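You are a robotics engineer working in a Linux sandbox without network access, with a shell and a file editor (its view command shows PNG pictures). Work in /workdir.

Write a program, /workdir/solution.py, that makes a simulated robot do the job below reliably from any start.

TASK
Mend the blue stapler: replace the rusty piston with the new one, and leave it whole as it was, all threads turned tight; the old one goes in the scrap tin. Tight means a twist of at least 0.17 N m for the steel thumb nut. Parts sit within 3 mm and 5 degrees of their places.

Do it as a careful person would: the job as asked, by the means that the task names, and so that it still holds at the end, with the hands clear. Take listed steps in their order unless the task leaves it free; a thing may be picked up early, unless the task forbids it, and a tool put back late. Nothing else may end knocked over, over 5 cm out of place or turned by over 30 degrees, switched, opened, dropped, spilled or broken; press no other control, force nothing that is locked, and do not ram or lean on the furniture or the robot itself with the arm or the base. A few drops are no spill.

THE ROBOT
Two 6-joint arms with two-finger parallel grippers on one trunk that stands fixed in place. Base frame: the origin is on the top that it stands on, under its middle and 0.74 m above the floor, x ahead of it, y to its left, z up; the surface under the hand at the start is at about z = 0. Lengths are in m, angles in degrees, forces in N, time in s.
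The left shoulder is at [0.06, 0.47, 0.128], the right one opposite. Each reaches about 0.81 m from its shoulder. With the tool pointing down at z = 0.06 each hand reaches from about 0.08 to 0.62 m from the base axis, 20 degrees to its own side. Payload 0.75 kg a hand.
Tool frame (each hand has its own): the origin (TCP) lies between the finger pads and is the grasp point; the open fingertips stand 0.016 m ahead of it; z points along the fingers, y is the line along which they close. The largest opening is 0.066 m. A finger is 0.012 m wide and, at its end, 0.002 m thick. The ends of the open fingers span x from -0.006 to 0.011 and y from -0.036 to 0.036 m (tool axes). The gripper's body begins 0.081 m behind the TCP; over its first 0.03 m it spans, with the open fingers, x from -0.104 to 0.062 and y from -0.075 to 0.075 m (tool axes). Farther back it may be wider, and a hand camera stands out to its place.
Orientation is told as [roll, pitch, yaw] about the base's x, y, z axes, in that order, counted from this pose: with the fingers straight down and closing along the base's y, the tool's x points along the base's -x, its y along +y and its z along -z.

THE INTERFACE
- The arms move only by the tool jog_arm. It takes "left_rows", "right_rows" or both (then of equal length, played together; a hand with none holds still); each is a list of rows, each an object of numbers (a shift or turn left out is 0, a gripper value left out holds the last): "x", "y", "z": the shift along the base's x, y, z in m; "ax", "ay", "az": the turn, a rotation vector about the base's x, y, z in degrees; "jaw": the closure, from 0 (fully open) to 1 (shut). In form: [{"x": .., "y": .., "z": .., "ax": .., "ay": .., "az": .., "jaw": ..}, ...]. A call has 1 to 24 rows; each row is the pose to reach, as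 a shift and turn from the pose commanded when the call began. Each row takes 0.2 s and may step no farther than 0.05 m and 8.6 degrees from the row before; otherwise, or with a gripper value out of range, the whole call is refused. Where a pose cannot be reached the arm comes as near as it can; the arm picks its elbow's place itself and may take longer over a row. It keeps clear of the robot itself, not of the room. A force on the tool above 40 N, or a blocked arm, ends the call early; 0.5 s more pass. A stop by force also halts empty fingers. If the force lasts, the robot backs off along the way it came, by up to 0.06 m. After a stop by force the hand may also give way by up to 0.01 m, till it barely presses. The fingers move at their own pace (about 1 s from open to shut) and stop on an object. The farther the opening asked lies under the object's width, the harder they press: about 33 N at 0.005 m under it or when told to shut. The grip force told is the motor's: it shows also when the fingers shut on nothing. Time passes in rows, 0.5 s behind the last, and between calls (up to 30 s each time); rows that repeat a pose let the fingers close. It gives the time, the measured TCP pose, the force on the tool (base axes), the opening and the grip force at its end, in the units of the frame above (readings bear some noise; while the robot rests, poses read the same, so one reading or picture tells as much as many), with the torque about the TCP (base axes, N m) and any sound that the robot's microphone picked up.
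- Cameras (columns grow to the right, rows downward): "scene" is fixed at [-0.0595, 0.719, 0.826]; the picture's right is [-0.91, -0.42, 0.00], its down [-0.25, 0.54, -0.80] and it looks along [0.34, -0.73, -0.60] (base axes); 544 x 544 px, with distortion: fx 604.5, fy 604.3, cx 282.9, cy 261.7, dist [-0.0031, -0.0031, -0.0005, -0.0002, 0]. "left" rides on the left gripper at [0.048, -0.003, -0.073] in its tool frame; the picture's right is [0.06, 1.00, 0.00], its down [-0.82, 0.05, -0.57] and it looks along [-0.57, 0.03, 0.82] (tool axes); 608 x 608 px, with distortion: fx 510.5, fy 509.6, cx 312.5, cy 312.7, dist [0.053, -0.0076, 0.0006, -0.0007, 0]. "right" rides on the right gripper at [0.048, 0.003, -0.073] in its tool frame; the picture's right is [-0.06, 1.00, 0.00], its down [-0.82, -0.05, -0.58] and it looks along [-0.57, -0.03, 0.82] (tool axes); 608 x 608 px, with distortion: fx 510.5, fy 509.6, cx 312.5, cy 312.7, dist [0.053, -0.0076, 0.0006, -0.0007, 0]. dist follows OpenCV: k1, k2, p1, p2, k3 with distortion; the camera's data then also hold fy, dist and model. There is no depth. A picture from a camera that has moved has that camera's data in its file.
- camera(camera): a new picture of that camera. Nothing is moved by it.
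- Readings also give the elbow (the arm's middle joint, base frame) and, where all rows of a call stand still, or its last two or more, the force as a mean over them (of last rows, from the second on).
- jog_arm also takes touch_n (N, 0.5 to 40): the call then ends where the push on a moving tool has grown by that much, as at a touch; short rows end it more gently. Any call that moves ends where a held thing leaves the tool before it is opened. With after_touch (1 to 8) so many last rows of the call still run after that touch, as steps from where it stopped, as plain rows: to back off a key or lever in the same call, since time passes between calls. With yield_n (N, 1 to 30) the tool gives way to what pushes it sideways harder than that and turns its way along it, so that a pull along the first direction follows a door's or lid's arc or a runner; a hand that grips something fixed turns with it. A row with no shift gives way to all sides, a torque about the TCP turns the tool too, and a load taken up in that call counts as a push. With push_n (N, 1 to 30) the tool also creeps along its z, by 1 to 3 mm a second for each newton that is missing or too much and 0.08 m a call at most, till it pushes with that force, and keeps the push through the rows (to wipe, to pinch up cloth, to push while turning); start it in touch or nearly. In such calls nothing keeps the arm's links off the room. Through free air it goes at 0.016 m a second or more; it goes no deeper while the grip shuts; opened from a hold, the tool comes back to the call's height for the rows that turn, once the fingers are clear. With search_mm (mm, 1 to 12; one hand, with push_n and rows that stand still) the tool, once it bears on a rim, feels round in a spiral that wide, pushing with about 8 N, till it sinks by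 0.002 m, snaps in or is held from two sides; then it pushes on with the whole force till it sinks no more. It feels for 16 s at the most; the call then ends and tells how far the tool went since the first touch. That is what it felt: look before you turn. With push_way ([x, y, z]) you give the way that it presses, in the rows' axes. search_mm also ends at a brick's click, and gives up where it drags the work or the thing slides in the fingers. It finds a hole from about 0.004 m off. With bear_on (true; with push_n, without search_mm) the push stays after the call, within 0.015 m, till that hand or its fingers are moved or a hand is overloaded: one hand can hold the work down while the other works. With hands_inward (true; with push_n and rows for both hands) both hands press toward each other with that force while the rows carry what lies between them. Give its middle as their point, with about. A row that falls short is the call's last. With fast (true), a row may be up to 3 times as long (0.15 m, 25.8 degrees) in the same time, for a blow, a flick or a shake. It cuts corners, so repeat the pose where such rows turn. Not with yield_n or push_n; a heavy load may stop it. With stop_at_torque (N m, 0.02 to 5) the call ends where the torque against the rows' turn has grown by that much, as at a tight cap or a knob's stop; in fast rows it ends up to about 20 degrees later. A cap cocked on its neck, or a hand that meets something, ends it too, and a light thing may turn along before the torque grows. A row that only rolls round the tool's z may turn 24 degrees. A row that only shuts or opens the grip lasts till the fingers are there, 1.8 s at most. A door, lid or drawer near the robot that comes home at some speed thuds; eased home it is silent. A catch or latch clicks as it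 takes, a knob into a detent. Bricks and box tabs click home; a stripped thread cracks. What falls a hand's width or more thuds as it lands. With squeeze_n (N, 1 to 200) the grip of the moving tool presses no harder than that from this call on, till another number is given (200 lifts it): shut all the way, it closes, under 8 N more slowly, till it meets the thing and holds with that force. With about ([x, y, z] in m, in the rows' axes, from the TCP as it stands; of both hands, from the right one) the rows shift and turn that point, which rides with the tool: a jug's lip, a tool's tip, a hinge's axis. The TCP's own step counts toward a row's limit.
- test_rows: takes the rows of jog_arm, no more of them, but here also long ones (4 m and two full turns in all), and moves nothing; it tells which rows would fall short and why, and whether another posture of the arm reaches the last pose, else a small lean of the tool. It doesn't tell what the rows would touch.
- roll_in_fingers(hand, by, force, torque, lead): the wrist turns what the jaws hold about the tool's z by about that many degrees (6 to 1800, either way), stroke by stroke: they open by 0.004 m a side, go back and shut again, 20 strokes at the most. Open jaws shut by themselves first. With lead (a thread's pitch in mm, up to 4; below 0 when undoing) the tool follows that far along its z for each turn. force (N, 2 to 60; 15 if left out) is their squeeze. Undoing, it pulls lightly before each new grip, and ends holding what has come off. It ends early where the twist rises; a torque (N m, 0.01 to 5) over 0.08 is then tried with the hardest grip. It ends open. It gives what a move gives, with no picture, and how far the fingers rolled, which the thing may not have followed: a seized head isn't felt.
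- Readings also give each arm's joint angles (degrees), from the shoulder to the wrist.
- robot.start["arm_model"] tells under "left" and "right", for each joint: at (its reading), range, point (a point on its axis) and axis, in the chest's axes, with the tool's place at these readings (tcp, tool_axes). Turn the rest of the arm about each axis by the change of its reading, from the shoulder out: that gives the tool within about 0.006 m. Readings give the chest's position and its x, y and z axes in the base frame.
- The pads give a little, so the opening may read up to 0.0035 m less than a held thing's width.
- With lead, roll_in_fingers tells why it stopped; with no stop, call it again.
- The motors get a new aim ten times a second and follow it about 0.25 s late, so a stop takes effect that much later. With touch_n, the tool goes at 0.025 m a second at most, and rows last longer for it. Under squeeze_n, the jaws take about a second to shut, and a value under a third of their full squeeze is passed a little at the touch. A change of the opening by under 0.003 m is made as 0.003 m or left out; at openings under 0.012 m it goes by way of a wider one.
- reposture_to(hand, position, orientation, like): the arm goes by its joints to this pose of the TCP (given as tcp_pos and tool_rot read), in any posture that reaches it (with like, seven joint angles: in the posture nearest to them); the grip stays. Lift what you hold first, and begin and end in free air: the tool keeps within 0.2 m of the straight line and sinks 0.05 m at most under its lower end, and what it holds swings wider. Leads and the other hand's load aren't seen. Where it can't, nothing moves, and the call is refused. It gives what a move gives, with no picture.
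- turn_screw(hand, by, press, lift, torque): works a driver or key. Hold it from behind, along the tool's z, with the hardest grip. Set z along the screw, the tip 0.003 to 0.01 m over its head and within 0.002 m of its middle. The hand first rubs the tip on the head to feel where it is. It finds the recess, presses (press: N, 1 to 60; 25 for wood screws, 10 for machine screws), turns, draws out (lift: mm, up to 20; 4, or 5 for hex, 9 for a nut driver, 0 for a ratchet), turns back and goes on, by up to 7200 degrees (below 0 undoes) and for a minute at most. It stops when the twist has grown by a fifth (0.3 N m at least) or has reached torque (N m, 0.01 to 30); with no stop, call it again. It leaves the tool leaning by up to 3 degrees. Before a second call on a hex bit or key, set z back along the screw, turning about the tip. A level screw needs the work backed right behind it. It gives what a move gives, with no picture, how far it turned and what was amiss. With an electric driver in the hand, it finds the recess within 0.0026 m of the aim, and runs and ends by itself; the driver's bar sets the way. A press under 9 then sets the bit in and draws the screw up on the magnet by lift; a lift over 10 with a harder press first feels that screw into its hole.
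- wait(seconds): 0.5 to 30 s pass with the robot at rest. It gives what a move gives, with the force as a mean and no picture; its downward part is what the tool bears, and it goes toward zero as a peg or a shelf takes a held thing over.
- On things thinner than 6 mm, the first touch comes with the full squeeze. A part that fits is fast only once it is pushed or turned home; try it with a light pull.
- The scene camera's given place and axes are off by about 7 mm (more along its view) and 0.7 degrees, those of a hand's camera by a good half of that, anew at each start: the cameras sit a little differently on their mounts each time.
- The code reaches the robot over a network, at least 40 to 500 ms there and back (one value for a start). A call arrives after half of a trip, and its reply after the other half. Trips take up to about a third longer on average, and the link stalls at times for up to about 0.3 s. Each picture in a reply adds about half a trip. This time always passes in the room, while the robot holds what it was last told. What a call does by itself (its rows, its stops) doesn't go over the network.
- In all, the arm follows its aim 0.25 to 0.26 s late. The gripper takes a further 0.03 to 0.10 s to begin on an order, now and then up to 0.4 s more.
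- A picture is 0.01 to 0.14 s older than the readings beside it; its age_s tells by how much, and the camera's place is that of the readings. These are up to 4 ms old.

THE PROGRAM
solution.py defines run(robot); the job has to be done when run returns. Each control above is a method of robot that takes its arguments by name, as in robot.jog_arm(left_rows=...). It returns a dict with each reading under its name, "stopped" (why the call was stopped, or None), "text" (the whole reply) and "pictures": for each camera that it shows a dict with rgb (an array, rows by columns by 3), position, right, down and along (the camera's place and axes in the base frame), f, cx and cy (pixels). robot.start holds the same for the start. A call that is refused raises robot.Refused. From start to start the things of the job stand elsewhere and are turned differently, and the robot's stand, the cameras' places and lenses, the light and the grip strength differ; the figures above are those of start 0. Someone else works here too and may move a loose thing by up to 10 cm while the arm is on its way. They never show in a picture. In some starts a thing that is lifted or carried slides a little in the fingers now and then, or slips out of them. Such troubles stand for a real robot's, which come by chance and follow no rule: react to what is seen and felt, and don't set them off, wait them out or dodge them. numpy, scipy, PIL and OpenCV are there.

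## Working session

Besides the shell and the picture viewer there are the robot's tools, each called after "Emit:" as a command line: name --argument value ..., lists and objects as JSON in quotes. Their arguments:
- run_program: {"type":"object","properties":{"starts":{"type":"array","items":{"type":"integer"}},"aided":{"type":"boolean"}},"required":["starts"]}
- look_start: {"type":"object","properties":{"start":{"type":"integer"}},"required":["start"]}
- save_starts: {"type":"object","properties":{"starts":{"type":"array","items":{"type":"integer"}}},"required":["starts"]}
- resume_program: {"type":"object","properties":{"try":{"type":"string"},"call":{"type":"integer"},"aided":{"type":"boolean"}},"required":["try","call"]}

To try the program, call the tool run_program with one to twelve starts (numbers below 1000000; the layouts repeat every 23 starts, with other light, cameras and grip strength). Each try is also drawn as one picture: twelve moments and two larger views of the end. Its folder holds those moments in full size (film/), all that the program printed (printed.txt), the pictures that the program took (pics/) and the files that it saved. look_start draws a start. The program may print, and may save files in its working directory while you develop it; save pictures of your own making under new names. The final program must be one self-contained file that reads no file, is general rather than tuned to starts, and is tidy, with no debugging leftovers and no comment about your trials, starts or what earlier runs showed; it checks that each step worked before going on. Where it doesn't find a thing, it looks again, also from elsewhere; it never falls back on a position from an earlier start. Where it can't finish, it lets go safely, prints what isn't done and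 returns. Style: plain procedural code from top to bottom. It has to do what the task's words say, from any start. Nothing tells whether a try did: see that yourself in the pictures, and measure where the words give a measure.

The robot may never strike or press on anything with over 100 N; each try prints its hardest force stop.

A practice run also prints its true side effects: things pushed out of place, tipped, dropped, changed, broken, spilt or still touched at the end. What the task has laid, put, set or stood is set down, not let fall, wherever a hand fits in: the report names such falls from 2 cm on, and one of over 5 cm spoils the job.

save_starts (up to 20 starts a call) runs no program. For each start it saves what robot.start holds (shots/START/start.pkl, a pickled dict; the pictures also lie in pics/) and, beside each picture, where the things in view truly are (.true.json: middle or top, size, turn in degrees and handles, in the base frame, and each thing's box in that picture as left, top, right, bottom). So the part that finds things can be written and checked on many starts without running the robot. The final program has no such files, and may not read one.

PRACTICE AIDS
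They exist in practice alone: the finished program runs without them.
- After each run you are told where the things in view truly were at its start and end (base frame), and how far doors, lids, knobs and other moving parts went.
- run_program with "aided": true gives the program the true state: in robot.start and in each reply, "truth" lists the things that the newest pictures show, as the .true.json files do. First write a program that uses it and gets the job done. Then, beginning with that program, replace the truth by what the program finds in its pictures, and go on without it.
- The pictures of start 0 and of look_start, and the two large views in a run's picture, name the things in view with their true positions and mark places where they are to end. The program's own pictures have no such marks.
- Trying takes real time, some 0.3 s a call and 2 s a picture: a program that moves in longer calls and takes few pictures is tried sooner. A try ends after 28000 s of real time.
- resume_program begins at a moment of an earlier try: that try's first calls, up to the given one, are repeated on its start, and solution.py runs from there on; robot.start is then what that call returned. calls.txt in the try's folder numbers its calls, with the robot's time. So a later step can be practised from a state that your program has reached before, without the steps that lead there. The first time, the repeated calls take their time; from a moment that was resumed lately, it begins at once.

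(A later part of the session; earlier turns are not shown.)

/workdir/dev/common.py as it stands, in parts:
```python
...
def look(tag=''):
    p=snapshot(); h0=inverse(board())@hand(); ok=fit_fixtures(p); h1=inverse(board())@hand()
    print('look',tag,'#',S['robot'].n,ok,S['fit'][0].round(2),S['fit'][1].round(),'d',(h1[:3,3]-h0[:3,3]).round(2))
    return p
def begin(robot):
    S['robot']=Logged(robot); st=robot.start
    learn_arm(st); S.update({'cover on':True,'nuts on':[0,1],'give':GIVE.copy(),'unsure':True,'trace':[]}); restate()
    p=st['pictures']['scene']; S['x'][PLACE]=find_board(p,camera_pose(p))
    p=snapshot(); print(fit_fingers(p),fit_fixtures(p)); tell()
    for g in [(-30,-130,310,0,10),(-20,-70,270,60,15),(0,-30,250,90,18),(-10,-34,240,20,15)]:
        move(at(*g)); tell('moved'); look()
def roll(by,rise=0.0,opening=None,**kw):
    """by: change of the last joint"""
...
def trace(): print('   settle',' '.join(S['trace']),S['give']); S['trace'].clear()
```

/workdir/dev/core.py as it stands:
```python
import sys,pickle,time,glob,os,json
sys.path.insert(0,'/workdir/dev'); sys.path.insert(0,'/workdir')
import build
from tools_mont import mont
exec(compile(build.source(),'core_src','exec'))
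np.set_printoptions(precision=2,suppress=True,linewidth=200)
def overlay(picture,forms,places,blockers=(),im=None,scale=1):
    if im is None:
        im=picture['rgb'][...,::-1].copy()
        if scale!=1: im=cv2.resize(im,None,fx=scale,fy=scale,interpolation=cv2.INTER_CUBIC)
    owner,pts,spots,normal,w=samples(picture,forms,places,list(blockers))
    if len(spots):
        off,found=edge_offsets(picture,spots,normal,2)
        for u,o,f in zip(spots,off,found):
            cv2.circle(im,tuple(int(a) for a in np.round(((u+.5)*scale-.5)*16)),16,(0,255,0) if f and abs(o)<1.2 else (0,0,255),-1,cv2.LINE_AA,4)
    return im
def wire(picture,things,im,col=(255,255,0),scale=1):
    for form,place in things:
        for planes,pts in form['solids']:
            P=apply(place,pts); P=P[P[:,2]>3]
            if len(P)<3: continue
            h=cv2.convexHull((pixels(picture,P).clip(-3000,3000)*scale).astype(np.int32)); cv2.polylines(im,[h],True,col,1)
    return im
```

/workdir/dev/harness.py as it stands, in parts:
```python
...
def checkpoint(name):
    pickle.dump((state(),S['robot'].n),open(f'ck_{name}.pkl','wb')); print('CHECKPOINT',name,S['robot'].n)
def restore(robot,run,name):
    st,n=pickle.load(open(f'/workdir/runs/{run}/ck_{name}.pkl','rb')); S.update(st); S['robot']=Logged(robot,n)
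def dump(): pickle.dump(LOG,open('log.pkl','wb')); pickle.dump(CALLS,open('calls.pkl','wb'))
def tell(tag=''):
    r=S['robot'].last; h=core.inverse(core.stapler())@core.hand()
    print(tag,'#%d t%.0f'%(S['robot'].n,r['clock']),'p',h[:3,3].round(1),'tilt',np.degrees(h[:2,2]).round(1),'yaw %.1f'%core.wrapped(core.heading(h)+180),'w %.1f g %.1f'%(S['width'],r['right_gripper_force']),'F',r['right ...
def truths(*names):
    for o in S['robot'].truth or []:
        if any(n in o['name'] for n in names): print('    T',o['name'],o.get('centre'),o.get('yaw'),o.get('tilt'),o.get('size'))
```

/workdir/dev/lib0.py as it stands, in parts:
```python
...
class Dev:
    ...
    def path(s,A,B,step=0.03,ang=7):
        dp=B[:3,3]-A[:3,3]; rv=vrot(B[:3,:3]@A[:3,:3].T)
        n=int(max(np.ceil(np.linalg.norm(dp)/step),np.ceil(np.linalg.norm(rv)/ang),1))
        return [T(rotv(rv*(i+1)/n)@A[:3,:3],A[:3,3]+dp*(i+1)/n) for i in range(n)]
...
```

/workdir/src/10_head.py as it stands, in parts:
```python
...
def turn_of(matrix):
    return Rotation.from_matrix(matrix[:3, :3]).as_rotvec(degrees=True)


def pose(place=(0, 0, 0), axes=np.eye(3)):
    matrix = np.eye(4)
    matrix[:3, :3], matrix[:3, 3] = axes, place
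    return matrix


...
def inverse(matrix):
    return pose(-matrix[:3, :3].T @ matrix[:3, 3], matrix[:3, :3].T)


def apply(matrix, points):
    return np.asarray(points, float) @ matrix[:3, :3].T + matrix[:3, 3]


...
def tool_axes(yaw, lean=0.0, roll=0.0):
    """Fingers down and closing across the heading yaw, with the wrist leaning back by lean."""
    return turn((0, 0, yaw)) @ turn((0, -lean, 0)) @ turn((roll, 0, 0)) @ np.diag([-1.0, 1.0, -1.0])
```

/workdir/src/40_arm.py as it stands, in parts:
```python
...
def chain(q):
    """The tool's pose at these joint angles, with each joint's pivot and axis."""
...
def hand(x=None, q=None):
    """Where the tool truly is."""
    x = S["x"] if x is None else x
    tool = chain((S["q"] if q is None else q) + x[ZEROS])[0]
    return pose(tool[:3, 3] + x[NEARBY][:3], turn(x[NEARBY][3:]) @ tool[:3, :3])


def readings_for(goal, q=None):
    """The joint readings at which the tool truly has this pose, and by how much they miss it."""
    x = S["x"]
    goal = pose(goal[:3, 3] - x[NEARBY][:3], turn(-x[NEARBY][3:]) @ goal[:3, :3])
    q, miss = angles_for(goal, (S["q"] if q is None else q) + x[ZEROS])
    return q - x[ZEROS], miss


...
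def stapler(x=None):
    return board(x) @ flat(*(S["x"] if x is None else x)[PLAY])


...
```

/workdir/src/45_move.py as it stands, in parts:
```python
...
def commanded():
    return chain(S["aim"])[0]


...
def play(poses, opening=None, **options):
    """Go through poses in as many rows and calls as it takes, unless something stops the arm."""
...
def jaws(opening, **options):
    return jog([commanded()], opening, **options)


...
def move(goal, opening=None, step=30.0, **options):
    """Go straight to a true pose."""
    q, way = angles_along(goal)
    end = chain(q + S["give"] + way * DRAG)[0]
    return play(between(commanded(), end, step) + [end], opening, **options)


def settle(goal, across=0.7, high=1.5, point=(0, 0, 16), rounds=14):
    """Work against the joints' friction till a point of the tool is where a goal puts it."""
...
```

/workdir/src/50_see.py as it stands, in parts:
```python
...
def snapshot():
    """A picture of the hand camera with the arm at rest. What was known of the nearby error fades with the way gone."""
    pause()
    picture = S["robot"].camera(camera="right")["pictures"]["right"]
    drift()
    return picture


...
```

View /workdir/tmp/m.png

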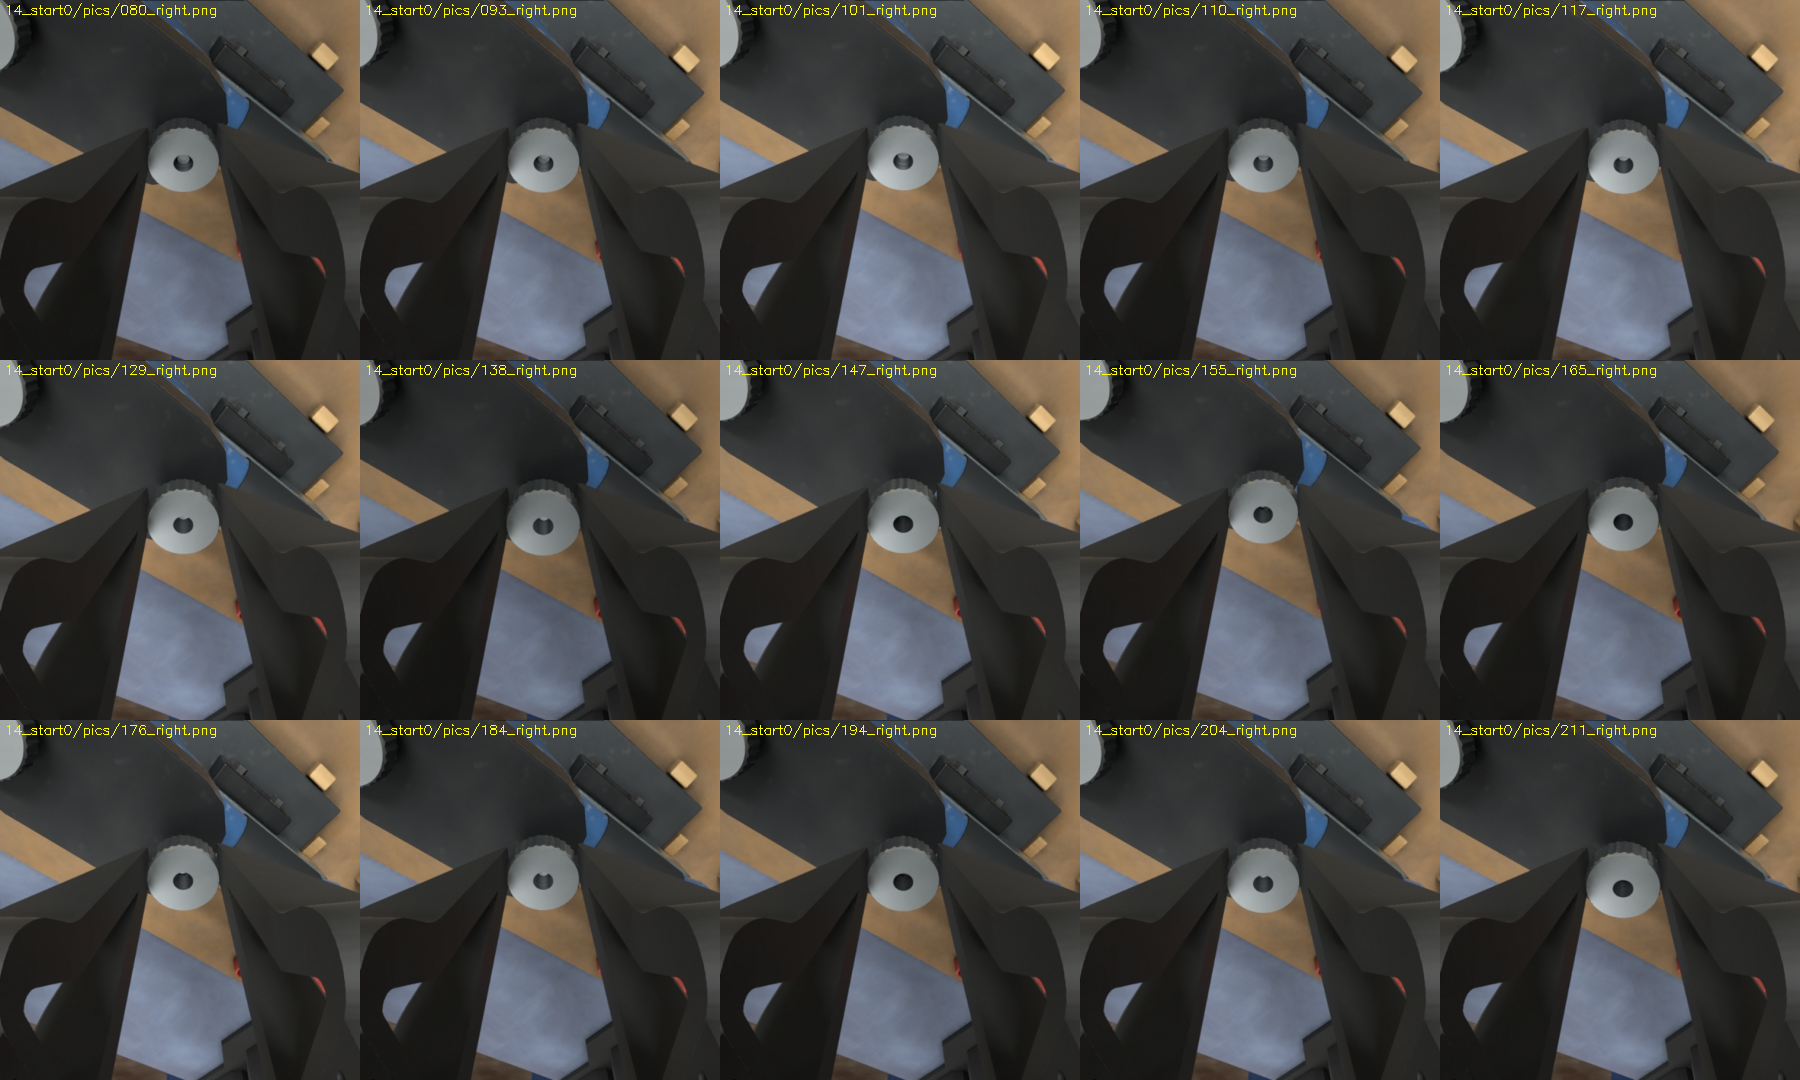

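```bash
cd /workdir; cat >> dev/common.py <<'EOF'
def nutz(k):
    return [o for o in S['robot'].truth if 'nut' in o['name'] and (o['centre'][1]>-.03)==(k==0)][0]['centre'][2]*1000
def tipped(place,axes,point=(0,0,16.5)): return pose(np.array(place)-axes@np.array(point),axes)
def toward(place):
    d=np.array(place)-S['pivots'][1]; return np.degrees(np.arctan2(d[1],d[0]))
EOF
cat > solution.py <<'EOF'
import sys; sys.path.insert(0,'/workdir/dev')
from common import *
def run(robot):
    try:
        begin(robot)
        c=apply(stapler(),(0,34,187)); yaw=toward(c)
        for lean in (2,4,5,6,7,8,10,11,12,13,14,15):
          for dz in (0,20):
            g=tipped(c+(0,0,dz),tool_axes(yaw,lean)); q,miss=readings_for(g)
            if miss>1: print(lean,dz,'miss'); continue
            p=chain(q+S['give'])[0]; s=commanded()
            row=dict(zip(("x","y","z","ax","ay","az"),np.r_[(p[:3,3]-s[:3,3])/1000,turn_of(p@inverse(s))].tolist()))
            S['robot'].quiet=True; r=S['robot'].test_rows(right_rows=[row]); S['robot'].quiet=False
            print(lean,dz,q.round(1),r['text'][-250:].replace('\n',' | '))
        lean=14 if c[0]>350 else 7
        move(tipped(c+(0,0,25),tool_axes(yaw,lean+6))); look()
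        g=tipped(c,tool_axes(yaw,lean)); move(g,opening=34,step=5); settle(g,1); trace(); look(); checkpoint('down')
        for k in range(8):
            roll(165-S['aim'][5]); tell('back')
            g=tipped(c+(0,0,nutz(0)-188),tool_axes(yaw,lean)); q=readings_for(g)[0]; q[5]=S['q'][5]; g=hand(q=q)
            settle(g,1.2,1.5); trace()
            jaws(0,squeeze_n=20 if k==0 else 10); tell('shut')
            if k<2:
                for i in range(6): roll(-55,0.15); tell('   turned'); snapshot()
            else: roll(-330,0.9); tell('turned')
            p=snapshot(); truths('nut'); checkpoint('s%d'%k)
            jaws(34)
    finally:
        dump()
EOF
```

```text
(no output)
```

Emit:
run_program --starts '[0,13]' --aided true

```text
start 0: the program ran to its end; ended at 152 s after 147 calls; force stops 0; side effects: none; picture: runs/015_start0/film.png
truly, at the start (base frame, m): new piston middle [0.36, -0.289, 0.062], turned -90.0 degrees; stapler head cover middle [0.32, -0.03, 0.169], turned -90.0 degrees; steel thumb nut middle [0.32, 0.004, 0.188], turned -90.0 degrees; steel thumb nut middle [0.32, -0.064, 0.188], turned -90.0 degrees; scrap tin top [0.225, -0.315, 0.016], turned -90.0 degrees; scrap tin middle [0.225, -0.315, 0.025], turned -90.0 degrees; seat foam middle [0.48, 0.6, 0.032]; clamped air stapler middle [0.32, -0.099, 0.103], turned -90.0 degrees; bare seat pad middle [0.48, 0.6, 0.008], turned -94.0 degrees; service board middle [0.3, -0.08, 0.031], turned -90.0 degrees; pliers middle [0.571, 0.305, 0.008], turned -2.0 degrees
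truly, at the end (base frame, m): new piston middle [0.36, -0.289, 0.062], turned -90.0 degrees; stapler head cover middle [0.319, -0.031, 0.169], turned -90.0 degrees; steel thumb nut middle [0.318, 0.003, 0.194], turned -60.0 degrees; steel thumb nut middle [0.319, -0.065, 0.188], turned -90.0 degrees; scrap tin top [0.225, -0.315, 0.016], turned -90.0 degrees; clamped air stapler middle [0.319, -0.1, 0.103], turned -90.0 degrees; service board middle [0.3, -0.08, 0.031], turned -90.0 degrees; stapler leaflet middle [0.581, -0.11, 0.133], turned -95.0 degrees; tape measure middle [0.524, 0.194, 0.033], turned -96.0 degrees; seat foam middle [0.48, 0.6, 0.032]; scrap tin middle [0.225, -0.315, 0.025], turned -90.0 degrees; bare seat pad middle [0.48, 0.6, 0.008], turned -94.0 degrees; pliers middle [0.571, 0.305, 0.008], turned -2.0 degrees
164.5]
   settle 0.9/2.9/0.6 0.2/3.1/0.4 0.5/2.7/0.5 0.4/-1.1/0.3 [-0.02 -1.48 -0.49 -0.06  0.14 -0.08]
shut #126 t122 p [ -2.6  30.9 211.5] tilt [3.6 6.3] yaw -105.7 w 23.9 g 9.0 F [3.7, 6.2, 4.9] M [-0.08, 0.12, 0.0] lead [-0.12 -2.04 -0.66  0.06  0.01 -0.09] q [ 61.   34.5  42.7   0.6  96.  164.5]
   ! 127 jog_arm 123.8 ['stopped in row 8 (right hand): the held thing left the tool; the commanded pose is now the measured one']
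turned #127 t124 p [  0.3  30.5 216.9] tilt [4.  6.9] yaw 54.9 w 5.7 g 0.0 F [2.3, 2.2, 1.6] M [-0.03, 0.06, 0.04] lead [0. 0. 0. 0. 0. 0.] q [60.7 34.4 41.7  0.6 96.4  3.5]
    T steel thumb nut [0.318, 0.003, 0.192] -11.0 0 [0.025, 0.025, 0.014]
    T steel thumb nut [0.319, -0.065, 0.188] -90.0 0 [0.025, 0.025, 0.014]
CHECKPOINT s5 129
back #131 t128 p [ -1.8  30.  222.6] tilt [3.5 4.5] yaw -106.2 w 34.1 g 0.1 F [-4.7, -7.1, -3.4] M [0.04, -0.03, 0.01] lead [-0.44 -3.3   7.19  0.79 -6.11  0.12] q [ 61.1  37.7  34.5  -0.2 102.5 164.9]
   settle 2.0/9.5/1.5 1.0/6.4/1.5 0.4/-1.1/0.2 [ 0.01 -1.76 -0.49 -0.06  0.1  -0.02]
shut #135 t133 p [ -2.2  32.6 208.9] tilt [3.3 5.9] yaw -106.0 w 24.2 g 9.1 F [0.7, 1.4, -1.4] M [0.09, 0.04, -0.01] lead [-0.05 -2.72 -0.09  0.11 -0.08 -0.06] q [ 61.   35.4  41.5   0.6  96.7 164.8]
turned #136 t137 p [ -2.2  32.  210.9] tilt [3.4 6. ] yaw -136.8 w 24.2 g 9.4 F [-1.0, -2.0, -12.2] M [0.1, -0.12, -0.02] lead [-0.02 -2.44 -0.39  0.13  0.05 -0.55] q [  61.    35.2   41.4    0.6   96.8 -164.7]
    T steel thumb nut [0.318, 0.003, 0.193] -33.0 0 [0.025, 0.025, 0.014]
    T steel thumb nut [0.319, -0.065, 0.188] -90.0 0 [0.025, 0.025, 0.014]
CHECKPOINT s6 138
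back #140 t143 p [ -2.6  32.5 212.3] tilt [3.4 6.2] yaw -105.5 w 34.1 g 0.1 F [2.4, 4.3, 1.7] M [0.04, -0.02, -0.05] lead [-0.03 -2.46 -0.1  -0.03 -0.06  0.69] q [ 61.   35.2  41.1   0.8  96.9 164.3]
   settle 1.3/-4.0/0.2 1.5/-1.0/0.3 0.5/-0.5/0.2 [ 0.04 -1.45 -0.57 -0.04  0.12  0.08]
shut #143 t146 p [ -2.1  33.  206.9] tilt [3.4 6.1] yaw -105.6 w 24.2 g 8.8 F [2.2, 3.2, 1.3] M [-0.01, 0.04, 0.05] lead [-0.03 -1.48 -0.49  0.04  0.26  0.1 ] q [ 61.   35.1  42.4   0.6  95.9 164.4]
turned #144 t150 p [ -2.   32.2 207.6] tilt [3.4 6. ] yaw -136.3 w 24.2 g 9.2 F [1.1, 1.5, 0.2] M [0.07, -0.01, -0.01] lead [-0.   -1.36 -0.73  0.1   0.26 -0.28] q [  61.    35.1   42.3    0.6   96.1 -165.2]
    T steel thumb nut [0.318, 0.003, 0.195] -60.0 0 [0.025, 0.025, 0.014]
    T steel thumb nut [0.319, -0.065, 0.188] -90.0 0 [0.025, 0.025, 0.014]
CHECKPOINT s7 146

start 13: the program ran to its end; ended at 161 s after 145 calls; force stops 0; side effects: none; picture: runs/015_start13/film.png
truly, at the start (base frame, m): new piston middle [0.41, -0.289, 0.062], turned -90.0 degrees; stapler head cover middle [0.37, -0.03, 0.169], turned -90.0 degrees; steel thumb nut middle [0.37, 0.004, 0.188], turned -90.0 degrees; steel thumb nut middle [0.37, -0.064, 0.188], turned -90.0 degrees; scrap tin top [0.275, -0.315, 0.016], turned -90.0 degrees; scrap tin middle [0.275, -0.315, 0.025], turned -90.0 degrees; clamped air stapler middle [0.37, -0.099, 0.103], turned -90.0 degrees; service board middle [0.35, -0.08, 0.031], turned -90.0 degrees; seat foam middle [0.53, 0.6, 0.032]; bare seat pad middle [0.53, 0.6, 0.008], turned -94.0 degrees
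truly, at the end (base frame, m): stapler head cover middle [0.369, -0.03, 0.169], turned -90.0 degrees; steel thumb nut middle [0.369, 0.003, 0.194], turned -175.0 degrees; scrap tin top [0.275, -0.315, 0.016], turned -90.0 degrees; clamped air stapler middle [0.369, -0.099, 0.103], turned -90.0 degrees; service board middle [0.35, -0.08, 0.031], turned -90.0 degrees; stapler leaflet middle [0.641, -0.103, 0.133], turned -90.0 degrees; tape measure middle [0.557, 0.209, 0.033], turned -88.0 degrees; scrap tin middle [0.275, -0.315, 0.025], turned -90.0 degrees; seat foam middle [0.53, 0.6, 0.032]; bare seat pad middle [0.53, 0.6, 0.008], turned -94.0 degrees
33 -0.96 -1.24  0.85] q [ 57.   35.9  42.2  -1.4  88.1 164.1]
   settle 4.3/8.2/1.3 0.8/4.8/0.7 0.8/1.9/0.4 0.6/-1.2/0.1 [-0.03 -1.64 -0.54  0.01  0.11 -0.14]
shut #123 t127 p [ -3.4  31.2 209.2] tilt [ 7.4 11.8] yaw -104.1 w 24.4 g 8.5 F [0.1, 1.8, 0.0] M [0.08, -0.03, -0.06] lead [-0.07 -2.59 -0.1  -0.11 -0.32 -0.01] q [ 57.7  35.1  42.8  -1.9  87.5 164.1]
turned #124 t131 p [ -3.2  30.9 213.3] tilt [ 7.7 12.1] yaw -136.0 w 24.0 g 7.7 F [4.0, 7.9, 4.1] M [-0.08, 0.14, 0.0] lead [-0.07 -2.11 -0.42 -0.02  0.04 -0.93] q [  57.7   34.7   42.8   -2.    87.3 -165. ]
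    T steel thumb nut [0.369, 0.004, 0.193] -123.0 0 [0.025, 0.025, 0.014]
    T steel thumb nut [0.369, -0.064, 0.188] -90.0 0 [0.025, 0.025, 0.014]
CHECKPOINT s5 126
back #128 t137 p [ -2.4  30.4 215. ] tilt [ 7.8 12.3] yaw -104.2 w 34.0 g 0.0 F [5.0, 6.6, 2.7] M [-0.06, 0.08, 0.0] lead [ 0.06 -2.01 -0.3  -0.12  0.02  0.86] q [ 57.6  34.6  42.7  -1.9  87.4 164.1]
   settle 0.2/-7.1/0.9 1.8/-3.5/0.2 1.4/0.6/0.6 1.5/-4.4/0.4 0.7/-3.8/0.3 0.7/1.1/0.6 [-0.04 -1.75 -0.15  0.04 -0.28 -0.01]
shut #134 t144 p [ -2.8  31.7 206. ] tilt [ 7.1 11.2] yaw -104.3 w 24.4 g 9.1 F [-1.1, -0.3, 3.8] M [-0.03, 0.08, -0.06] lead [-0.06 -0.82  0.11 -0.01 -0.26  0.07] q [ 57.7  35.9  42.   -2.   88.1 164.3]
turned #135 t147 p [ -2.3  32.4 203.6] tilt [ 7.1 11.2] yaw -136.3 w 24.0 g 8.4 F [2.2, 5.5, 4.0] M [-0.12, 0.08, -0.05] lead [-0.04 -0.85 -0.48 -0.06  0.37 -1.04] q [  57.7   36.    42.3   -2.    87.7 -164.6]
    T steel thumb nut [0.369, 0.004, 0.194] -150.0 0 [0.025, 0.025, 0.014]
    T steel thumb nut [0.369, -0.064, 0.188] -90.0 0 [0.025, 0.025, 0.014]
CHECKPOINT s6 137
back #139 t153 p [ -2.3  30.5 202. ] tilt [ 6.8 10.8] yaw -104.4 w 34.4 g 0.0 F [-2.4, -3.4, -0.9] M [0.03, -0.01, 0.01] lead [ 0.07 -0.86 -0.69 -0.08  0.04  0.79] q [ 57.6  36.   42.5  -1.9  88.1 164.2]
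   settle 0.2/7.0/1.1 0.1/0.6/0.3 [-0.06 -1.67 -0.23  0.08 -0.22 -0.1 ]
shut #141 t155 p [ -3.2  31.1 208.6] tilt [ 7.6 11.7] yaw -104.1 w 24.8 g 9.5 F [4.5, 6.0, 0.4] M [-0.15, 0.11, 0.01] lead [ 0.   -2.42 -0.52 -0.07  0.14  0.05] q [ 57.8  35.   43.2  -2.1  87.2 164.2]
turned #142 t159 p [ -3.7  30.3 213.7] tilt [ 7.7 11.8] yaw -135.6 w 24.4 g 8.4 F [-1.6, -2.8, -3.0] M [0.06, -0.08, 0.01] lead [-0.02 -2.13 -0.22 -0.01 -0.23 -0.59] q [  57.8   34.8   42.5   -2.2   87.8 -165.2]
    T steel thumb nut [0.369, 0.004, 0.196] -177.0 2 [0.025, 0.025, 0.014]
    T steel thumb nut [0.369, -0.064, 0.188] -90.0 0 [0.025, 0.025, 0.014]
CHECKPOINT s7 144
```

```bash
cd /workdir; for R in $(ls -d runs/* | tail -2); do cut -c1-250 $R/printed.txt | grep -v "0.064, 0.188" | grep -v "settle\|shut\|moved\|look\|CHECK\|back" | sed 's/lead.*//' ; done
```

```text
True True
 #3 t3 p [ -32.3 -270.8  373.3] tilt [ 0.4 -0.7] yaw -2.6 w 66.0 g 0.2 F [0.0, 0.2, 1.4] M [0.01, -0.04, 0.0] 
2 0 [ 60.8  43.   28.7   0.7 106.8  -2.5] every row is in reach
2 20 miss
4 0 [ 60.8  39.1  35.8   0.7 101.5  -2.5] every row is in reach
4 20 [ 60.8  42.8  24.9   0.7 108.7  -2.5] every row is in reach
5 0 [60.8 37.5 38.8  0.7 99.1 -2.5] every row is in reach
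5 20 [ 60.8  40.4  29.6   0.7 105.5  -2.5] every row is in reach
6 0 [60.8 36.1 41.4  0.7 96.9 -2.5] every row is in reach
6 20 [ 60.8  38.4  33.3   0.7 102.7  -2.5] every row is in reach
7 0 [60.8 34.7 43.9  0.7 94.8 -2.5] every row is in reach
7 20 [ 60.8  36.6  36.6   0.7 100.2  -2.5] every row is in reach
8 0 [60.8 33.4 46.2  0.7 92.8 -2.5] every row is in reach
8 20 [60.8 35.1 39.4  0.7 97.9 -2.5] every row is in reach
10 0 [60.8 31.1 50.5  0.7 88.9 -2.5] every row is in reach
10 20 [60.8 32.3 44.5  0.7 93.6 -2.5] every row is in reach
11 0 [60.8 30.  52.4  0.7 87.  -2.5] every row is in reach
11 20 [60.8 31.  46.8  0.7 91.6 -2.5] every row is in reach
12 0 [60.8 28.9 54.4  0.7 85.2 -2.5] every row is in reach
12 20 [60.8 29.8 48.9  0.7 89.6 -2.5] every row is in reach
13 0 [60.8 27.9 56.2  0.7 83.3 -2.5] every row is in reach
13 20 [60.8 28.7 51.   0.7 87.7 -2.5] every row is in reach
14 0 [60.8 26.9 58.   0.7 81.5 -2.5] every row is in reach
14 20 [60.8 27.6 53.   0.7 85.8 -2.5] every row is in reach
15 0 [60.8 26.  59.7  0.7 79.8 -2.6] every row is in reach
15 20 [60.8 26.6 54.8  0.7 84.  -2.5] every row is in reach
   turned #49 t34 p [  0.2  31.  204.3] tilt [3.8 6.3] yaw -52.3 w 24.2 g 21.0 F [3.1, 3.5, -0.8] M [-0.18, 0.21, -0.02] 
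   turned #52 t36 p [  0.7  32.3 205.5] tilt [3.9 6.7] yaw 2.5 w 24.2 g 20.7 F [4.8, 7.7, 0.4] M [-0.06, -0.01, -0.04] 
   turned #55 t39 p [ -1.5  33.1 206.2] tilt [3.9 6.8] yaw 57.8 w 23.9 g 19.5 F [1.7, 4.0, -3.5] M [0.24, 0.03, -0.01] 
   turned #58 t41 p [ -3.1  32.9 206.7] tilt [3.7 6.6] yaw 113.1 w 23.9 g 20.6 F [0.3, 0.6, -12.2] M [0.14, 0.09, -0.02] 
   turned #61 t44 p [ -3.8  32.1 206.9] tilt [3.4 6.5] yaw 168.0 w 24.2 g 20.1 F [-0.9, 1.1, -1.5] M [0.02, -0.02, -0.05] 
   turned #64 t46 p [ -3.1  31.2 207. ] tilt [3.5 6.5] yaw -137.2 w 23.9 g 19.5 F [0.9, 1.2, -0.7] M [0.05, 0.01, -0.03] 
    T steel thumb nut [0.318, 0.003, 0.189] -123.0 0 [0.025, 0.025, 0.014]
    T steel thumb nut [0.319, -0.065, 0.188] -90.0 0 [0.025, 0.025, 0.014]
   turned #73 t57 p [ -2.6  32.1 204.3] tilt [3.2 6.2] yaw -51.1 w 24.4 g 10.8 F [-3.3, -2.9, 1.0] M [0.0, 0.07, -0.01] 
   turned #76 t59 p [ -2.7  31.8 204.4] tilt [3.3 5.9] yaw 3.6 w 24.4 g 10.2 F [-3.8, -4.1, -0.6] M [0.1, 0.03, -0.01] 
   turned #79 t62 p [ -2.2  31.8 204.5] tilt [3.5 5.8] yaw 58.9 w 24.2 g 8.8 F [-2.9, -2.2, 0.6] M [0.12, 0.13, -0.03] 
   turned #82 t64 p [ -2.3  32.5 202.1] tilt [3.7 5.7] yaw 114.0 w 24.4 g 10.3 F [0.5, 1.9, 8.3] M [-0.14, 0.19, -0.01] 
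   turned #85 t67 p [ -2.4  32.8 199. ] tilt [3.4 5.8] yaw 168.8 w 24.4 g 9.7 F [-1.0, 0.1, -0.4] M [0.09, -0.04, -0.06] 
   turned #88 t69 p [ -2.   32.5 198.9] tilt [3.1 5.9] yaw -136.1 w 24.2 g 8.5 F [-3.5, -4.2, -1.5] M [0.08, -0.07, -0.02] 
    T steel thumb nut [0.319, 0.003, 0.19] -151.0 0 [0.025, 0.025, 0.014]
    T steel thumb nut [0.319, -0.065, 0.188] -90.0 0 [0.025, 0.025, 0.014]
   ! 100 jog_arm 84.8 ['stopped in row 6 (right hand): the held thing left the tool; the commanded pose is now the measured one']
turned #100 t85 p [ -2.8  30.1 216.2] tilt [4.1 6.5] yaw 2.6 w 0.0 g 12.2 F [-2.2, -6.7, -3.5] M [0.07, -0.08, -0.04] 
    T steel thumb nut [0.318, 0.003, 0.19] -80.0 0 [0.025, 0.025, 0.014]
    T steel thumb nut [0.319, -0.065, 0.188] -90.0 0 [0.025, 0.025, 0.014]
turned #109 t97 p [ -2.5  32.  209.9] tilt [3.7 6.1] yaw -136.5 w 24.2 g 8.5 F [-1.6, 2.0, -5.4] M [0.1, -0.06, -0.01] 
    T steel thumb nut [0.318, 0.003, 0.191] -106.0 0 [0.025, 0.025, 0.014]
    T steel thumb nut [0.319, -0.065, 0.188] -90.0 0 [0.025, 0.025, 0.014]
turned #118 t111 p [ -2.4  32.  205.1] tilt [2.9 5.7] yaw -136.5 w 24.4 g 9.2 F [-0.7, 0.5, 3.4] M [-0.08, 0.14, 0.0] 
    T steel thumb nut [0.318, 0.003, 0.192] -131.0 0 [0.025, 0.025, 0.014]
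    T steel thumb nut [0.319, -0.065, 0.188] -90.0 0 [0.025, 0.025, 0.014]
   ! 127 jog_arm 123.8 ['stopped in row 8 (right hand): the held thing left the tool; the commanded pose is now the measured one']
turned #127 t124 p [  0.3  30.5 216.9] tilt [4.  6.9] yaw 54.9 w 5.7 g 0.0 F [2.3, 2.2, 1.6] M [-0.03, 0.06, 0.04] 
    T steel thumb nut [0.318, 0.003, 0.192] -11.0 0 [0.025, 0.025, 0.014]
    T steel thumb nut [0.319, -0.065, 0.188] -90.0 0 [0.025, 0.025, 0.014]
turned #136 t137 p [ -2.2  32.  210.9] tilt [3.4 6. ] yaw -136.8 w 24.2 g 9.4 F [-1.0, -2.0, -12.2] M [0.1, -0.12, -0.02] 
    T steel thumb nut [0.318, 0.003, 0.193] -33.0 0 [0.025, 0.025, 0.014]
    T steel thumb nut [0.319, -0.065, 0.188] -90.0 0 [0.025, 0.025, 0.014]
turned #144 t150 p [ -2.   32.2 207.6] tilt [3.4 6. ] yaw -136.3 w 24.2 g 9.2 F [1.1, 1.5, 0.2] M [0.07, -0.01, -0.01] 
    T steel thumb nut [0.318, 0.003, 0.195] -60.0 0 [0.025, 0.025, 0.014]
    T steel thumb nut [0.319, -0.065, 0.188] -90.0 0 [0.025, 0.025, 0.014]
True True
 #3 t3 p [ -72.  -260.2  350.5] tilt [-2.1  0.8] yaw 2.7 w 66.0 g 0.1 F [0.2, 0.5, 0.3] M [0.02, 0.02, -0.02] 
2 0 miss
2 20 miss
4 0 miss
4 20 miss
5 0 miss
5 20 miss
6 0 miss
6 20 miss
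7 0 [ 57.6  50.7  14.   -2.1 107.8   2.4] every row is in reach
7 20 miss
8 0 [ 57.7  45.6  24.   -2.1 101.8   2.4] every row is in reach
8 20 miss
10 0 [57.7 40.9 33.1 -2.1 95.5  2.4] every row is in reach
10 20 [ 57.7  46.   19.4  -2.1 104.1   2.4] every row is in reach
11 0 [57.7 39.1 36.4 -2.1 92.9  2.4] every row is in reach
11 20 [57.7 42.5 26.2 -2.1 99.8  2.4] every row is in reach
12 0 [57.7 37.5 39.4 -2.1 90.5  2.4] every row is in reach
12 20 [57.7 40.1 30.7 -2.1 96.6  2.4] every row is in reach
13 0 [57.7 36.1 42.1 -2.1 88.2  2.4] every row is in reach
13 20 [57.7 38.2 34.4 -2.1 93.8  2.4] every row is in reach
14 0 [57.7 34.8 44.6 -2.1 86.   2.4] every row is in reach
14 20 [57.7 36.5 37.6 -2.1 91.3  2.4] every row is in reach
15 0 [57.7 33.5 47.  -2.1 83.9  2.4] every row is in reach
15 20 [57.7 35.  40.5 -2.1 88.9  2.4] every row is in reach
   turned #42 t34 p [ -1.6  30.7 203.2] tilt [ 7.7 12. ] yaw -50.5 w 24.8 g 21.2 F [1.0, 1.4, 0.2] M [-0.04, 0.13, -0.08] 
   turned #45 t37 p [ -1.7  30.7 204.1] tilt [ 7.7 12.1] yaw 2.8 w 24.8 g 20.4 F [1.4, 1.3, 0.7] M [0.08, 0.02, -0.02] 
   turned #48 t39 p [ -2.2  30.9 204.4] tilt [ 7.6 12. ] yaw 58.7 w 24.0 g 17.3 F [1.7, 1.5, 0.4] M [0.08, 0.1, -0.04] 
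   turned #51 t41 p [ -2.3  30.5 205.7] tilt [ 7.7 11.9] yaw 114.5 w 24.8 g 20.1 F [3.8, 4.8, 6.1] M [-0.22, 0.35, -0.06] 
   turned #54 t44 p [ -2.1  30.5 206. ] tilt [ 7.8 12. ] yaw 168.1 w 24.8 g 20.4 F [2.9, 3.7, 4.7] M [-0.05, 0.08, -0.04] 
   turned #57 t46 p [ -2.   31.  206.1] tilt [ 7.8 12.4] yaw -136.6 w 24.0 g 17.8 F [3.7, 2.5, 0.2] M [0.01, -0.01, -0.04] 
    T steel thumb nut [0.37, 0.004, 0.189] -121.0 0 [0.025, 0.025, 0.014]
   turned #68 t59 p [ -1.1  30.  203. ] tilt [ 7.8 11.8] yaw -49.9 w 25.2 g 12.5 F [5.0, 6.6, 3.3] M [-0.14, 0.14, -0.05] 
   turned #71 t62 p [ -1.7  31.1 204.2] tilt [ 7.8 11.8] yaw 4.4 w 25.2 g 9.4 F [-0.8, -0.3, -0.7] M [0.16, -0.13, -0.03] 
   turned #74 t64 p [ -2.9  30.8 204.1] tilt [ 8.  11.5] yaw 60.4 w 24.0 g 8.3 F [2.2, 3.6, 2.8] M [0.09, 0.15, -0.01] 
   turned #77 t67 p [ -2.3  30.7 202.5] tilt [ 8.2 11.6] yaw 115.6 w 25.2 g 11.9 F [4.0, 6.2, 5.6] M [-0.12, 0.17, -0.07] 
   turned #80 t69 p [ -1.8  31.2 202. ] tilt [ 8.2 11.9] yaw 169.2 w 25.2 g 12.2 F [4.7, 7.6, 4.6] M [-0.02, 0.05, -0.05] 
   turned #83 t72 p [ -2.6  31.3 201.7] tilt [ 7.9 12.1] yaw -135.5 w 24.0 g 8.8 F [-0.7, -0.9, 0.8] M [0.12, -0.07, -0.07] 
    T steel thumb nut [0.369, 0.004, 0.19] -150.0 0 [0.025, 0.025, 0.014]
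   ! 97 jog_arm 89.6 ['stopped in row 12 (right hand): the held thing left the tool; the commanded pose is now the measured one']
turned #97 t90 p [-11.4  31.6 211.5] tilt [ 8.  11.6] yaw 141.7 w 15.2 g 8.3 F [0.1, 1.3, 7.7] M [-0.04, 0.04, -0.02] 
    T steel thumb nut [0.37, 0.004, 0.19] 19.0 0 [0.025, 0.025, 0.014]
turned #106 t102 p [ -2.2  31.8 201.9] tilt [ 7.6 11.4] yaw -134.8 w 24.4 g 8.3 F [-0.9, 0.1, -0.3] M [0.15, -0.12, -0.01] 
    T steel thumb nut [0.369, 0.004, 0.191] -30.0 0 [0.025, 0.025, 0.014]
   ! 114 jog_arm 115.9 ['stopped in row 15 (right hand): the held thing left the tool; the commanded pose is now the measured one']
turned #114 t116 p [  0.4  27.3 215.8] tilt [ 8.3 12.2] yaw -135.6 w 0.0 g 15.5 F [3.3, 5.6, 6.5] M [-0.13, 0.02, -0.04] 
    T steel thumb nut [0.369, 0.004, 0.192] -97.0 0 [0.025, 0.025, 0.014]
turned #124 t131 p [ -3.2  30.9 213.3] tilt [ 7.7 12.1] yaw -136.0 w 24.0 g 7.7 F [4.0, 7.9, 4.1] M [-0.08, 0.14, 0.0] 
    T steel thumb nut [0.369, 0.004, 0.193] -123.0 0 [0.025, 0.025, 0.014]
turned #135 t147 p [ -2.3  32.4 203.6] tilt [ 7.1 11.2] yaw -136.3 w 24.0 g 8.4 F [2.2, 5.5, 4.0] M [-0.12, 0.08, -0.05] 
    T steel thumb nut [0.369, 0.004, 0.194] -150.0 0 [0.025, 0.025, 0.014]
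turned #142 t159 p [ -3.7  30.3 213.7] tilt [ 7.7 11.8] yaw -135.6 w 24.4 g 8.4 F [-1.6, -2.8, -3.0] M [0.06, -0.08, 0.01] 
    T steel thumb nut [0.369, 0.004, 0.196] -177.0 2 [0.025, 0.025, 0.014]
```

```bash
cd /workdir; cat > solution.py <<'EOF'
import sys; sys.path.insert(0,'/workdir/dev')
from common import *
def run(robot):
    try:
        restore(robot,'015_start13','s7')
        jaws(34); S['spread'][PLAY,PLAY]+=np.diag([1,1,.3]); look(); print(S['x'][PLAY]); truths('nut')
        lean=10.5
        for k in range(9):
            c=apply(stapler(),(0,34,185.5)); yaw=toward(c)
            roll(-165-S['aim'][5]); tell('back')
            g=tipped(c+(0,0,nutz(0)-188),tool_axes(yaw,lean)); q=readings_for(g)[0]; q[5]=S['q'][5]; g=hand(q=q)
            settle(g,1.2,1.5); trace()
            a=S['q']+S['give']; a[1]+=0.6; play([chain(a)[0]],0,squeeze_n=15); tell('shut')
            r=roll(330,-0.9,stop_at_torque=0.15); tell('turned')
            p=snapshot(); truths('nut'); checkpoint('s%d'%k)
            if r['stopped'] and 'torque' in r['stopped']:
                jaws(0,squeeze_n=200); tell('hard')
                for i in range(14):
                    roll(3); tell('tight')
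                    if i%3==0: snapshot(); truths('nut')
                break
            jaws(34)
    finally:
        dump()
EOF
```

```text
(no output)
```

Emit:
resume_program --try "015_start13" --call 144 --aided true

```text
start 13: the program ran to its end; ended at 271 s after 86 calls; force stops 0; side effects: none; picture: runs/016_start13/film.png
truly, at the start (base frame, m): new piston middle [0.41, -0.289, 0.062], turned -90.0 degrees; stapler head cover middle [0.37, -0.03, 0.169], turned -90.0 degrees; steel thumb nut middle [0.37, 0.004, 0.188], turned -90.0 degrees; steel thumb nut middle [0.37, -0.064, 0.188], turned -90.0 degrees; scrap tin top [0.275, -0.315, 0.016], turned -90.0 degrees; scrap tin middle [0.275, -0.315, 0.025], turned -90.0 degrees; clamped air stapler middle [0.37, -0.099, 0.103], turned -90.0 degrees; service board middle [0.35, -0.08, 0.031], turned -90.0 degrees; seat foam middle [0.53, 0.6, 0.032]; bare seat pad middle [0.53, 0.6, 0.008], turned -94.0 degrees
truly, at the end (base frame, m): new piston middle [0.41, -0.289, 0.062], turned -90.0 degrees; stapler head cover middle [0.369, -0.031, 0.169], turned -90.0 degrees; steel thumb nut middle [0.369, 0.003, 0.188], turned 160.0 degrees; scrap tin top [0.275, -0.315, 0.016], turned -90.0 degrees; clamped air stapler middle [0.369, -0.1, 0.103], turned -90.0 degrees; service board middle [0.35, -0.08, 0.031], turned -90.0 degrees; stapler leaflet middle [0.641, -0.103, 0.133], turned -90.0 degrees; tape measure middle [0.557, 0.209, 0.033], turned -88.0 degrees; scrap tin middle [0.275, -0.315, 0.025], turned -90.0 degrees; seat foam middle [0.53, 0.6, 0.032]; bare seat pad middle [0.53, 0.6, 0.008], turned -94.0 degrees
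 [ -6.7  33.9 201.7] tilt [5.9 8.7] yaw -20.7 w 24.0 g 30.0 F [-2.0, 0.8, 0.1] M [-0.26, 0.11, 0.11] lead [-0.37  0.17 -0.36  0.43  0.41  1.38] q [58.4 38.9 37.  -2.4 93.  80.2]
tight #216 t260 p [ -7.1  34.3 201.8] tilt [5.7 8.6] yaw -23.2 w 23.6 g 29.8 F [-2.5, -0.7, -0.4] M [-0.28, 0.04, 0.17] lead [-0.39 -0.17  0.28  0.33 -0.08  1.8 ] q [58.4 39.2 36.3 -2.3 93.5 82.7]
tight #217 t261 p [ -7.5  34.8 201.8] tilt [5.9 8.5] yaw -26.1 w 23.6 g 29.3 F [0.0, 3.1, 0.0] M [-0.26, 0.07, 0.19] lead [-0.55 -0.18  0.29  0.6  -0.04  1.76] q [58.5 39.2 36.3 -2.6 93.5 85.8]
    T steel thumb nut [0.368, 0.003, 0.188] 160.0 0 [0.025, 0.025, 0.014]
    T steel thumb nut [0.369, -0.065, 0.188] -90.0 0 [0.025, 0.025, 0.014]
tight #220 t263 p [ -8.3  35.8 201.8] tilt [5.8 8.7] yaw -29.7 w 22.4 g 25.8 F [-1.2, 3.6, 1.0] M [-0.23, 0.11, 0.02] lead [-0.61 -0.19  0.31  0.4   0.07  0.99] q [58.6 39.3 36.3 -2.4 93.4 89.6]
tight #221 t264 p [ -9.3  36.5 202. ] tilt [5.8 8.8] yaw -32.2 w 21.6 g 29.7 F [0.5, 8.4, 7.7] M [-0.26, 0.15, 0.08] lead [-0.74 -0.08  0.13  0.42  0.24  1.32] q [58.7 39.2 36.5 -2.4 93.2 92.2]
tight #222 t265 p [-12.1  39.2 202.3] tilt [5.6 9.1] yaw -35.0 w 17.2 g 32.8 F [-3.3, 4.6, 0.0] M [-0.07, 0.13, 0.03] lead [-0.99 -0.22  0.42  0.06  0.25  1.11] q [59.  39.3 36.2 -2.  93.2 95.4]
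    T steel thumb nut [0.369, 0.003, 0.188] 160.0 0 [0.025, 0.025, 0.014]
    T steel thumb nut [0.369, -0.065, 0.188] -90.0 0 [0.025, 0.025, 0.014]
   ! 225 jog_arm 267.2 ['stopped in row 1 (right hand): the held thing left the tool; the commanded pose is now the measured one']
tight #225 t267 p [-15.8  40.9 203.1] tilt [5.3 9.2] yaw -35.3 w 0.0 g 22.4 F [2.4, 2.8, 1.5] M [-0.11, 0.04, 0.0] lead [0. 0. 0. 0. 0. 0.] q [59.3 39.3 36.  -1.8 93.5 96.1]
tight #226 t268 p [-16.3  40.4 203.2] tilt [5.3 8.9] yaw -37.8 w 0.0 g 22.3 F [-0.4, -0.1, 0.5] M [-0.1, 0.09, 0.03] lead [-0.04 -0.07  0.18  0.08 -0.33  0.43] q [59.4 39.4 35.8 -1.9 93.8 98.7]
tight #227 t269 p [-16.4  41.5 202. ] tilt [5.4 9.2] yaw -40.4 w 0.0 g 22.3 F [0.7, 6.2, 8.0] M [-0.15, 0.08, 0.02] lead [-0.1   0.2  -0.6   0.07  0.48  0.69] q [ 59.4  39.1  36.5  -1.9  93.  101.4]
    T steel thumb nut [0.369, 0.003, 0.188] 160.0 0 [0.025, 0.025, 0.014]
    T steel thumb nut [0.369, -0.065, 0.188] -90.0 0 [0.025, 0.025, 0.014]
tight #230 t271 p [-16.7  40.7 204.8] tilt [5.4 9.1] yaw -43.5 w 0.0 g 22.6 F [-4.9, -8.2, -2.7] M [0.11, -0.04, 0.05] lead [-0.13  0.07  0.2   0.18 -0.28  0.56] q [ 59.5  39.2  35.8  -2.   93.7 104.6]
```

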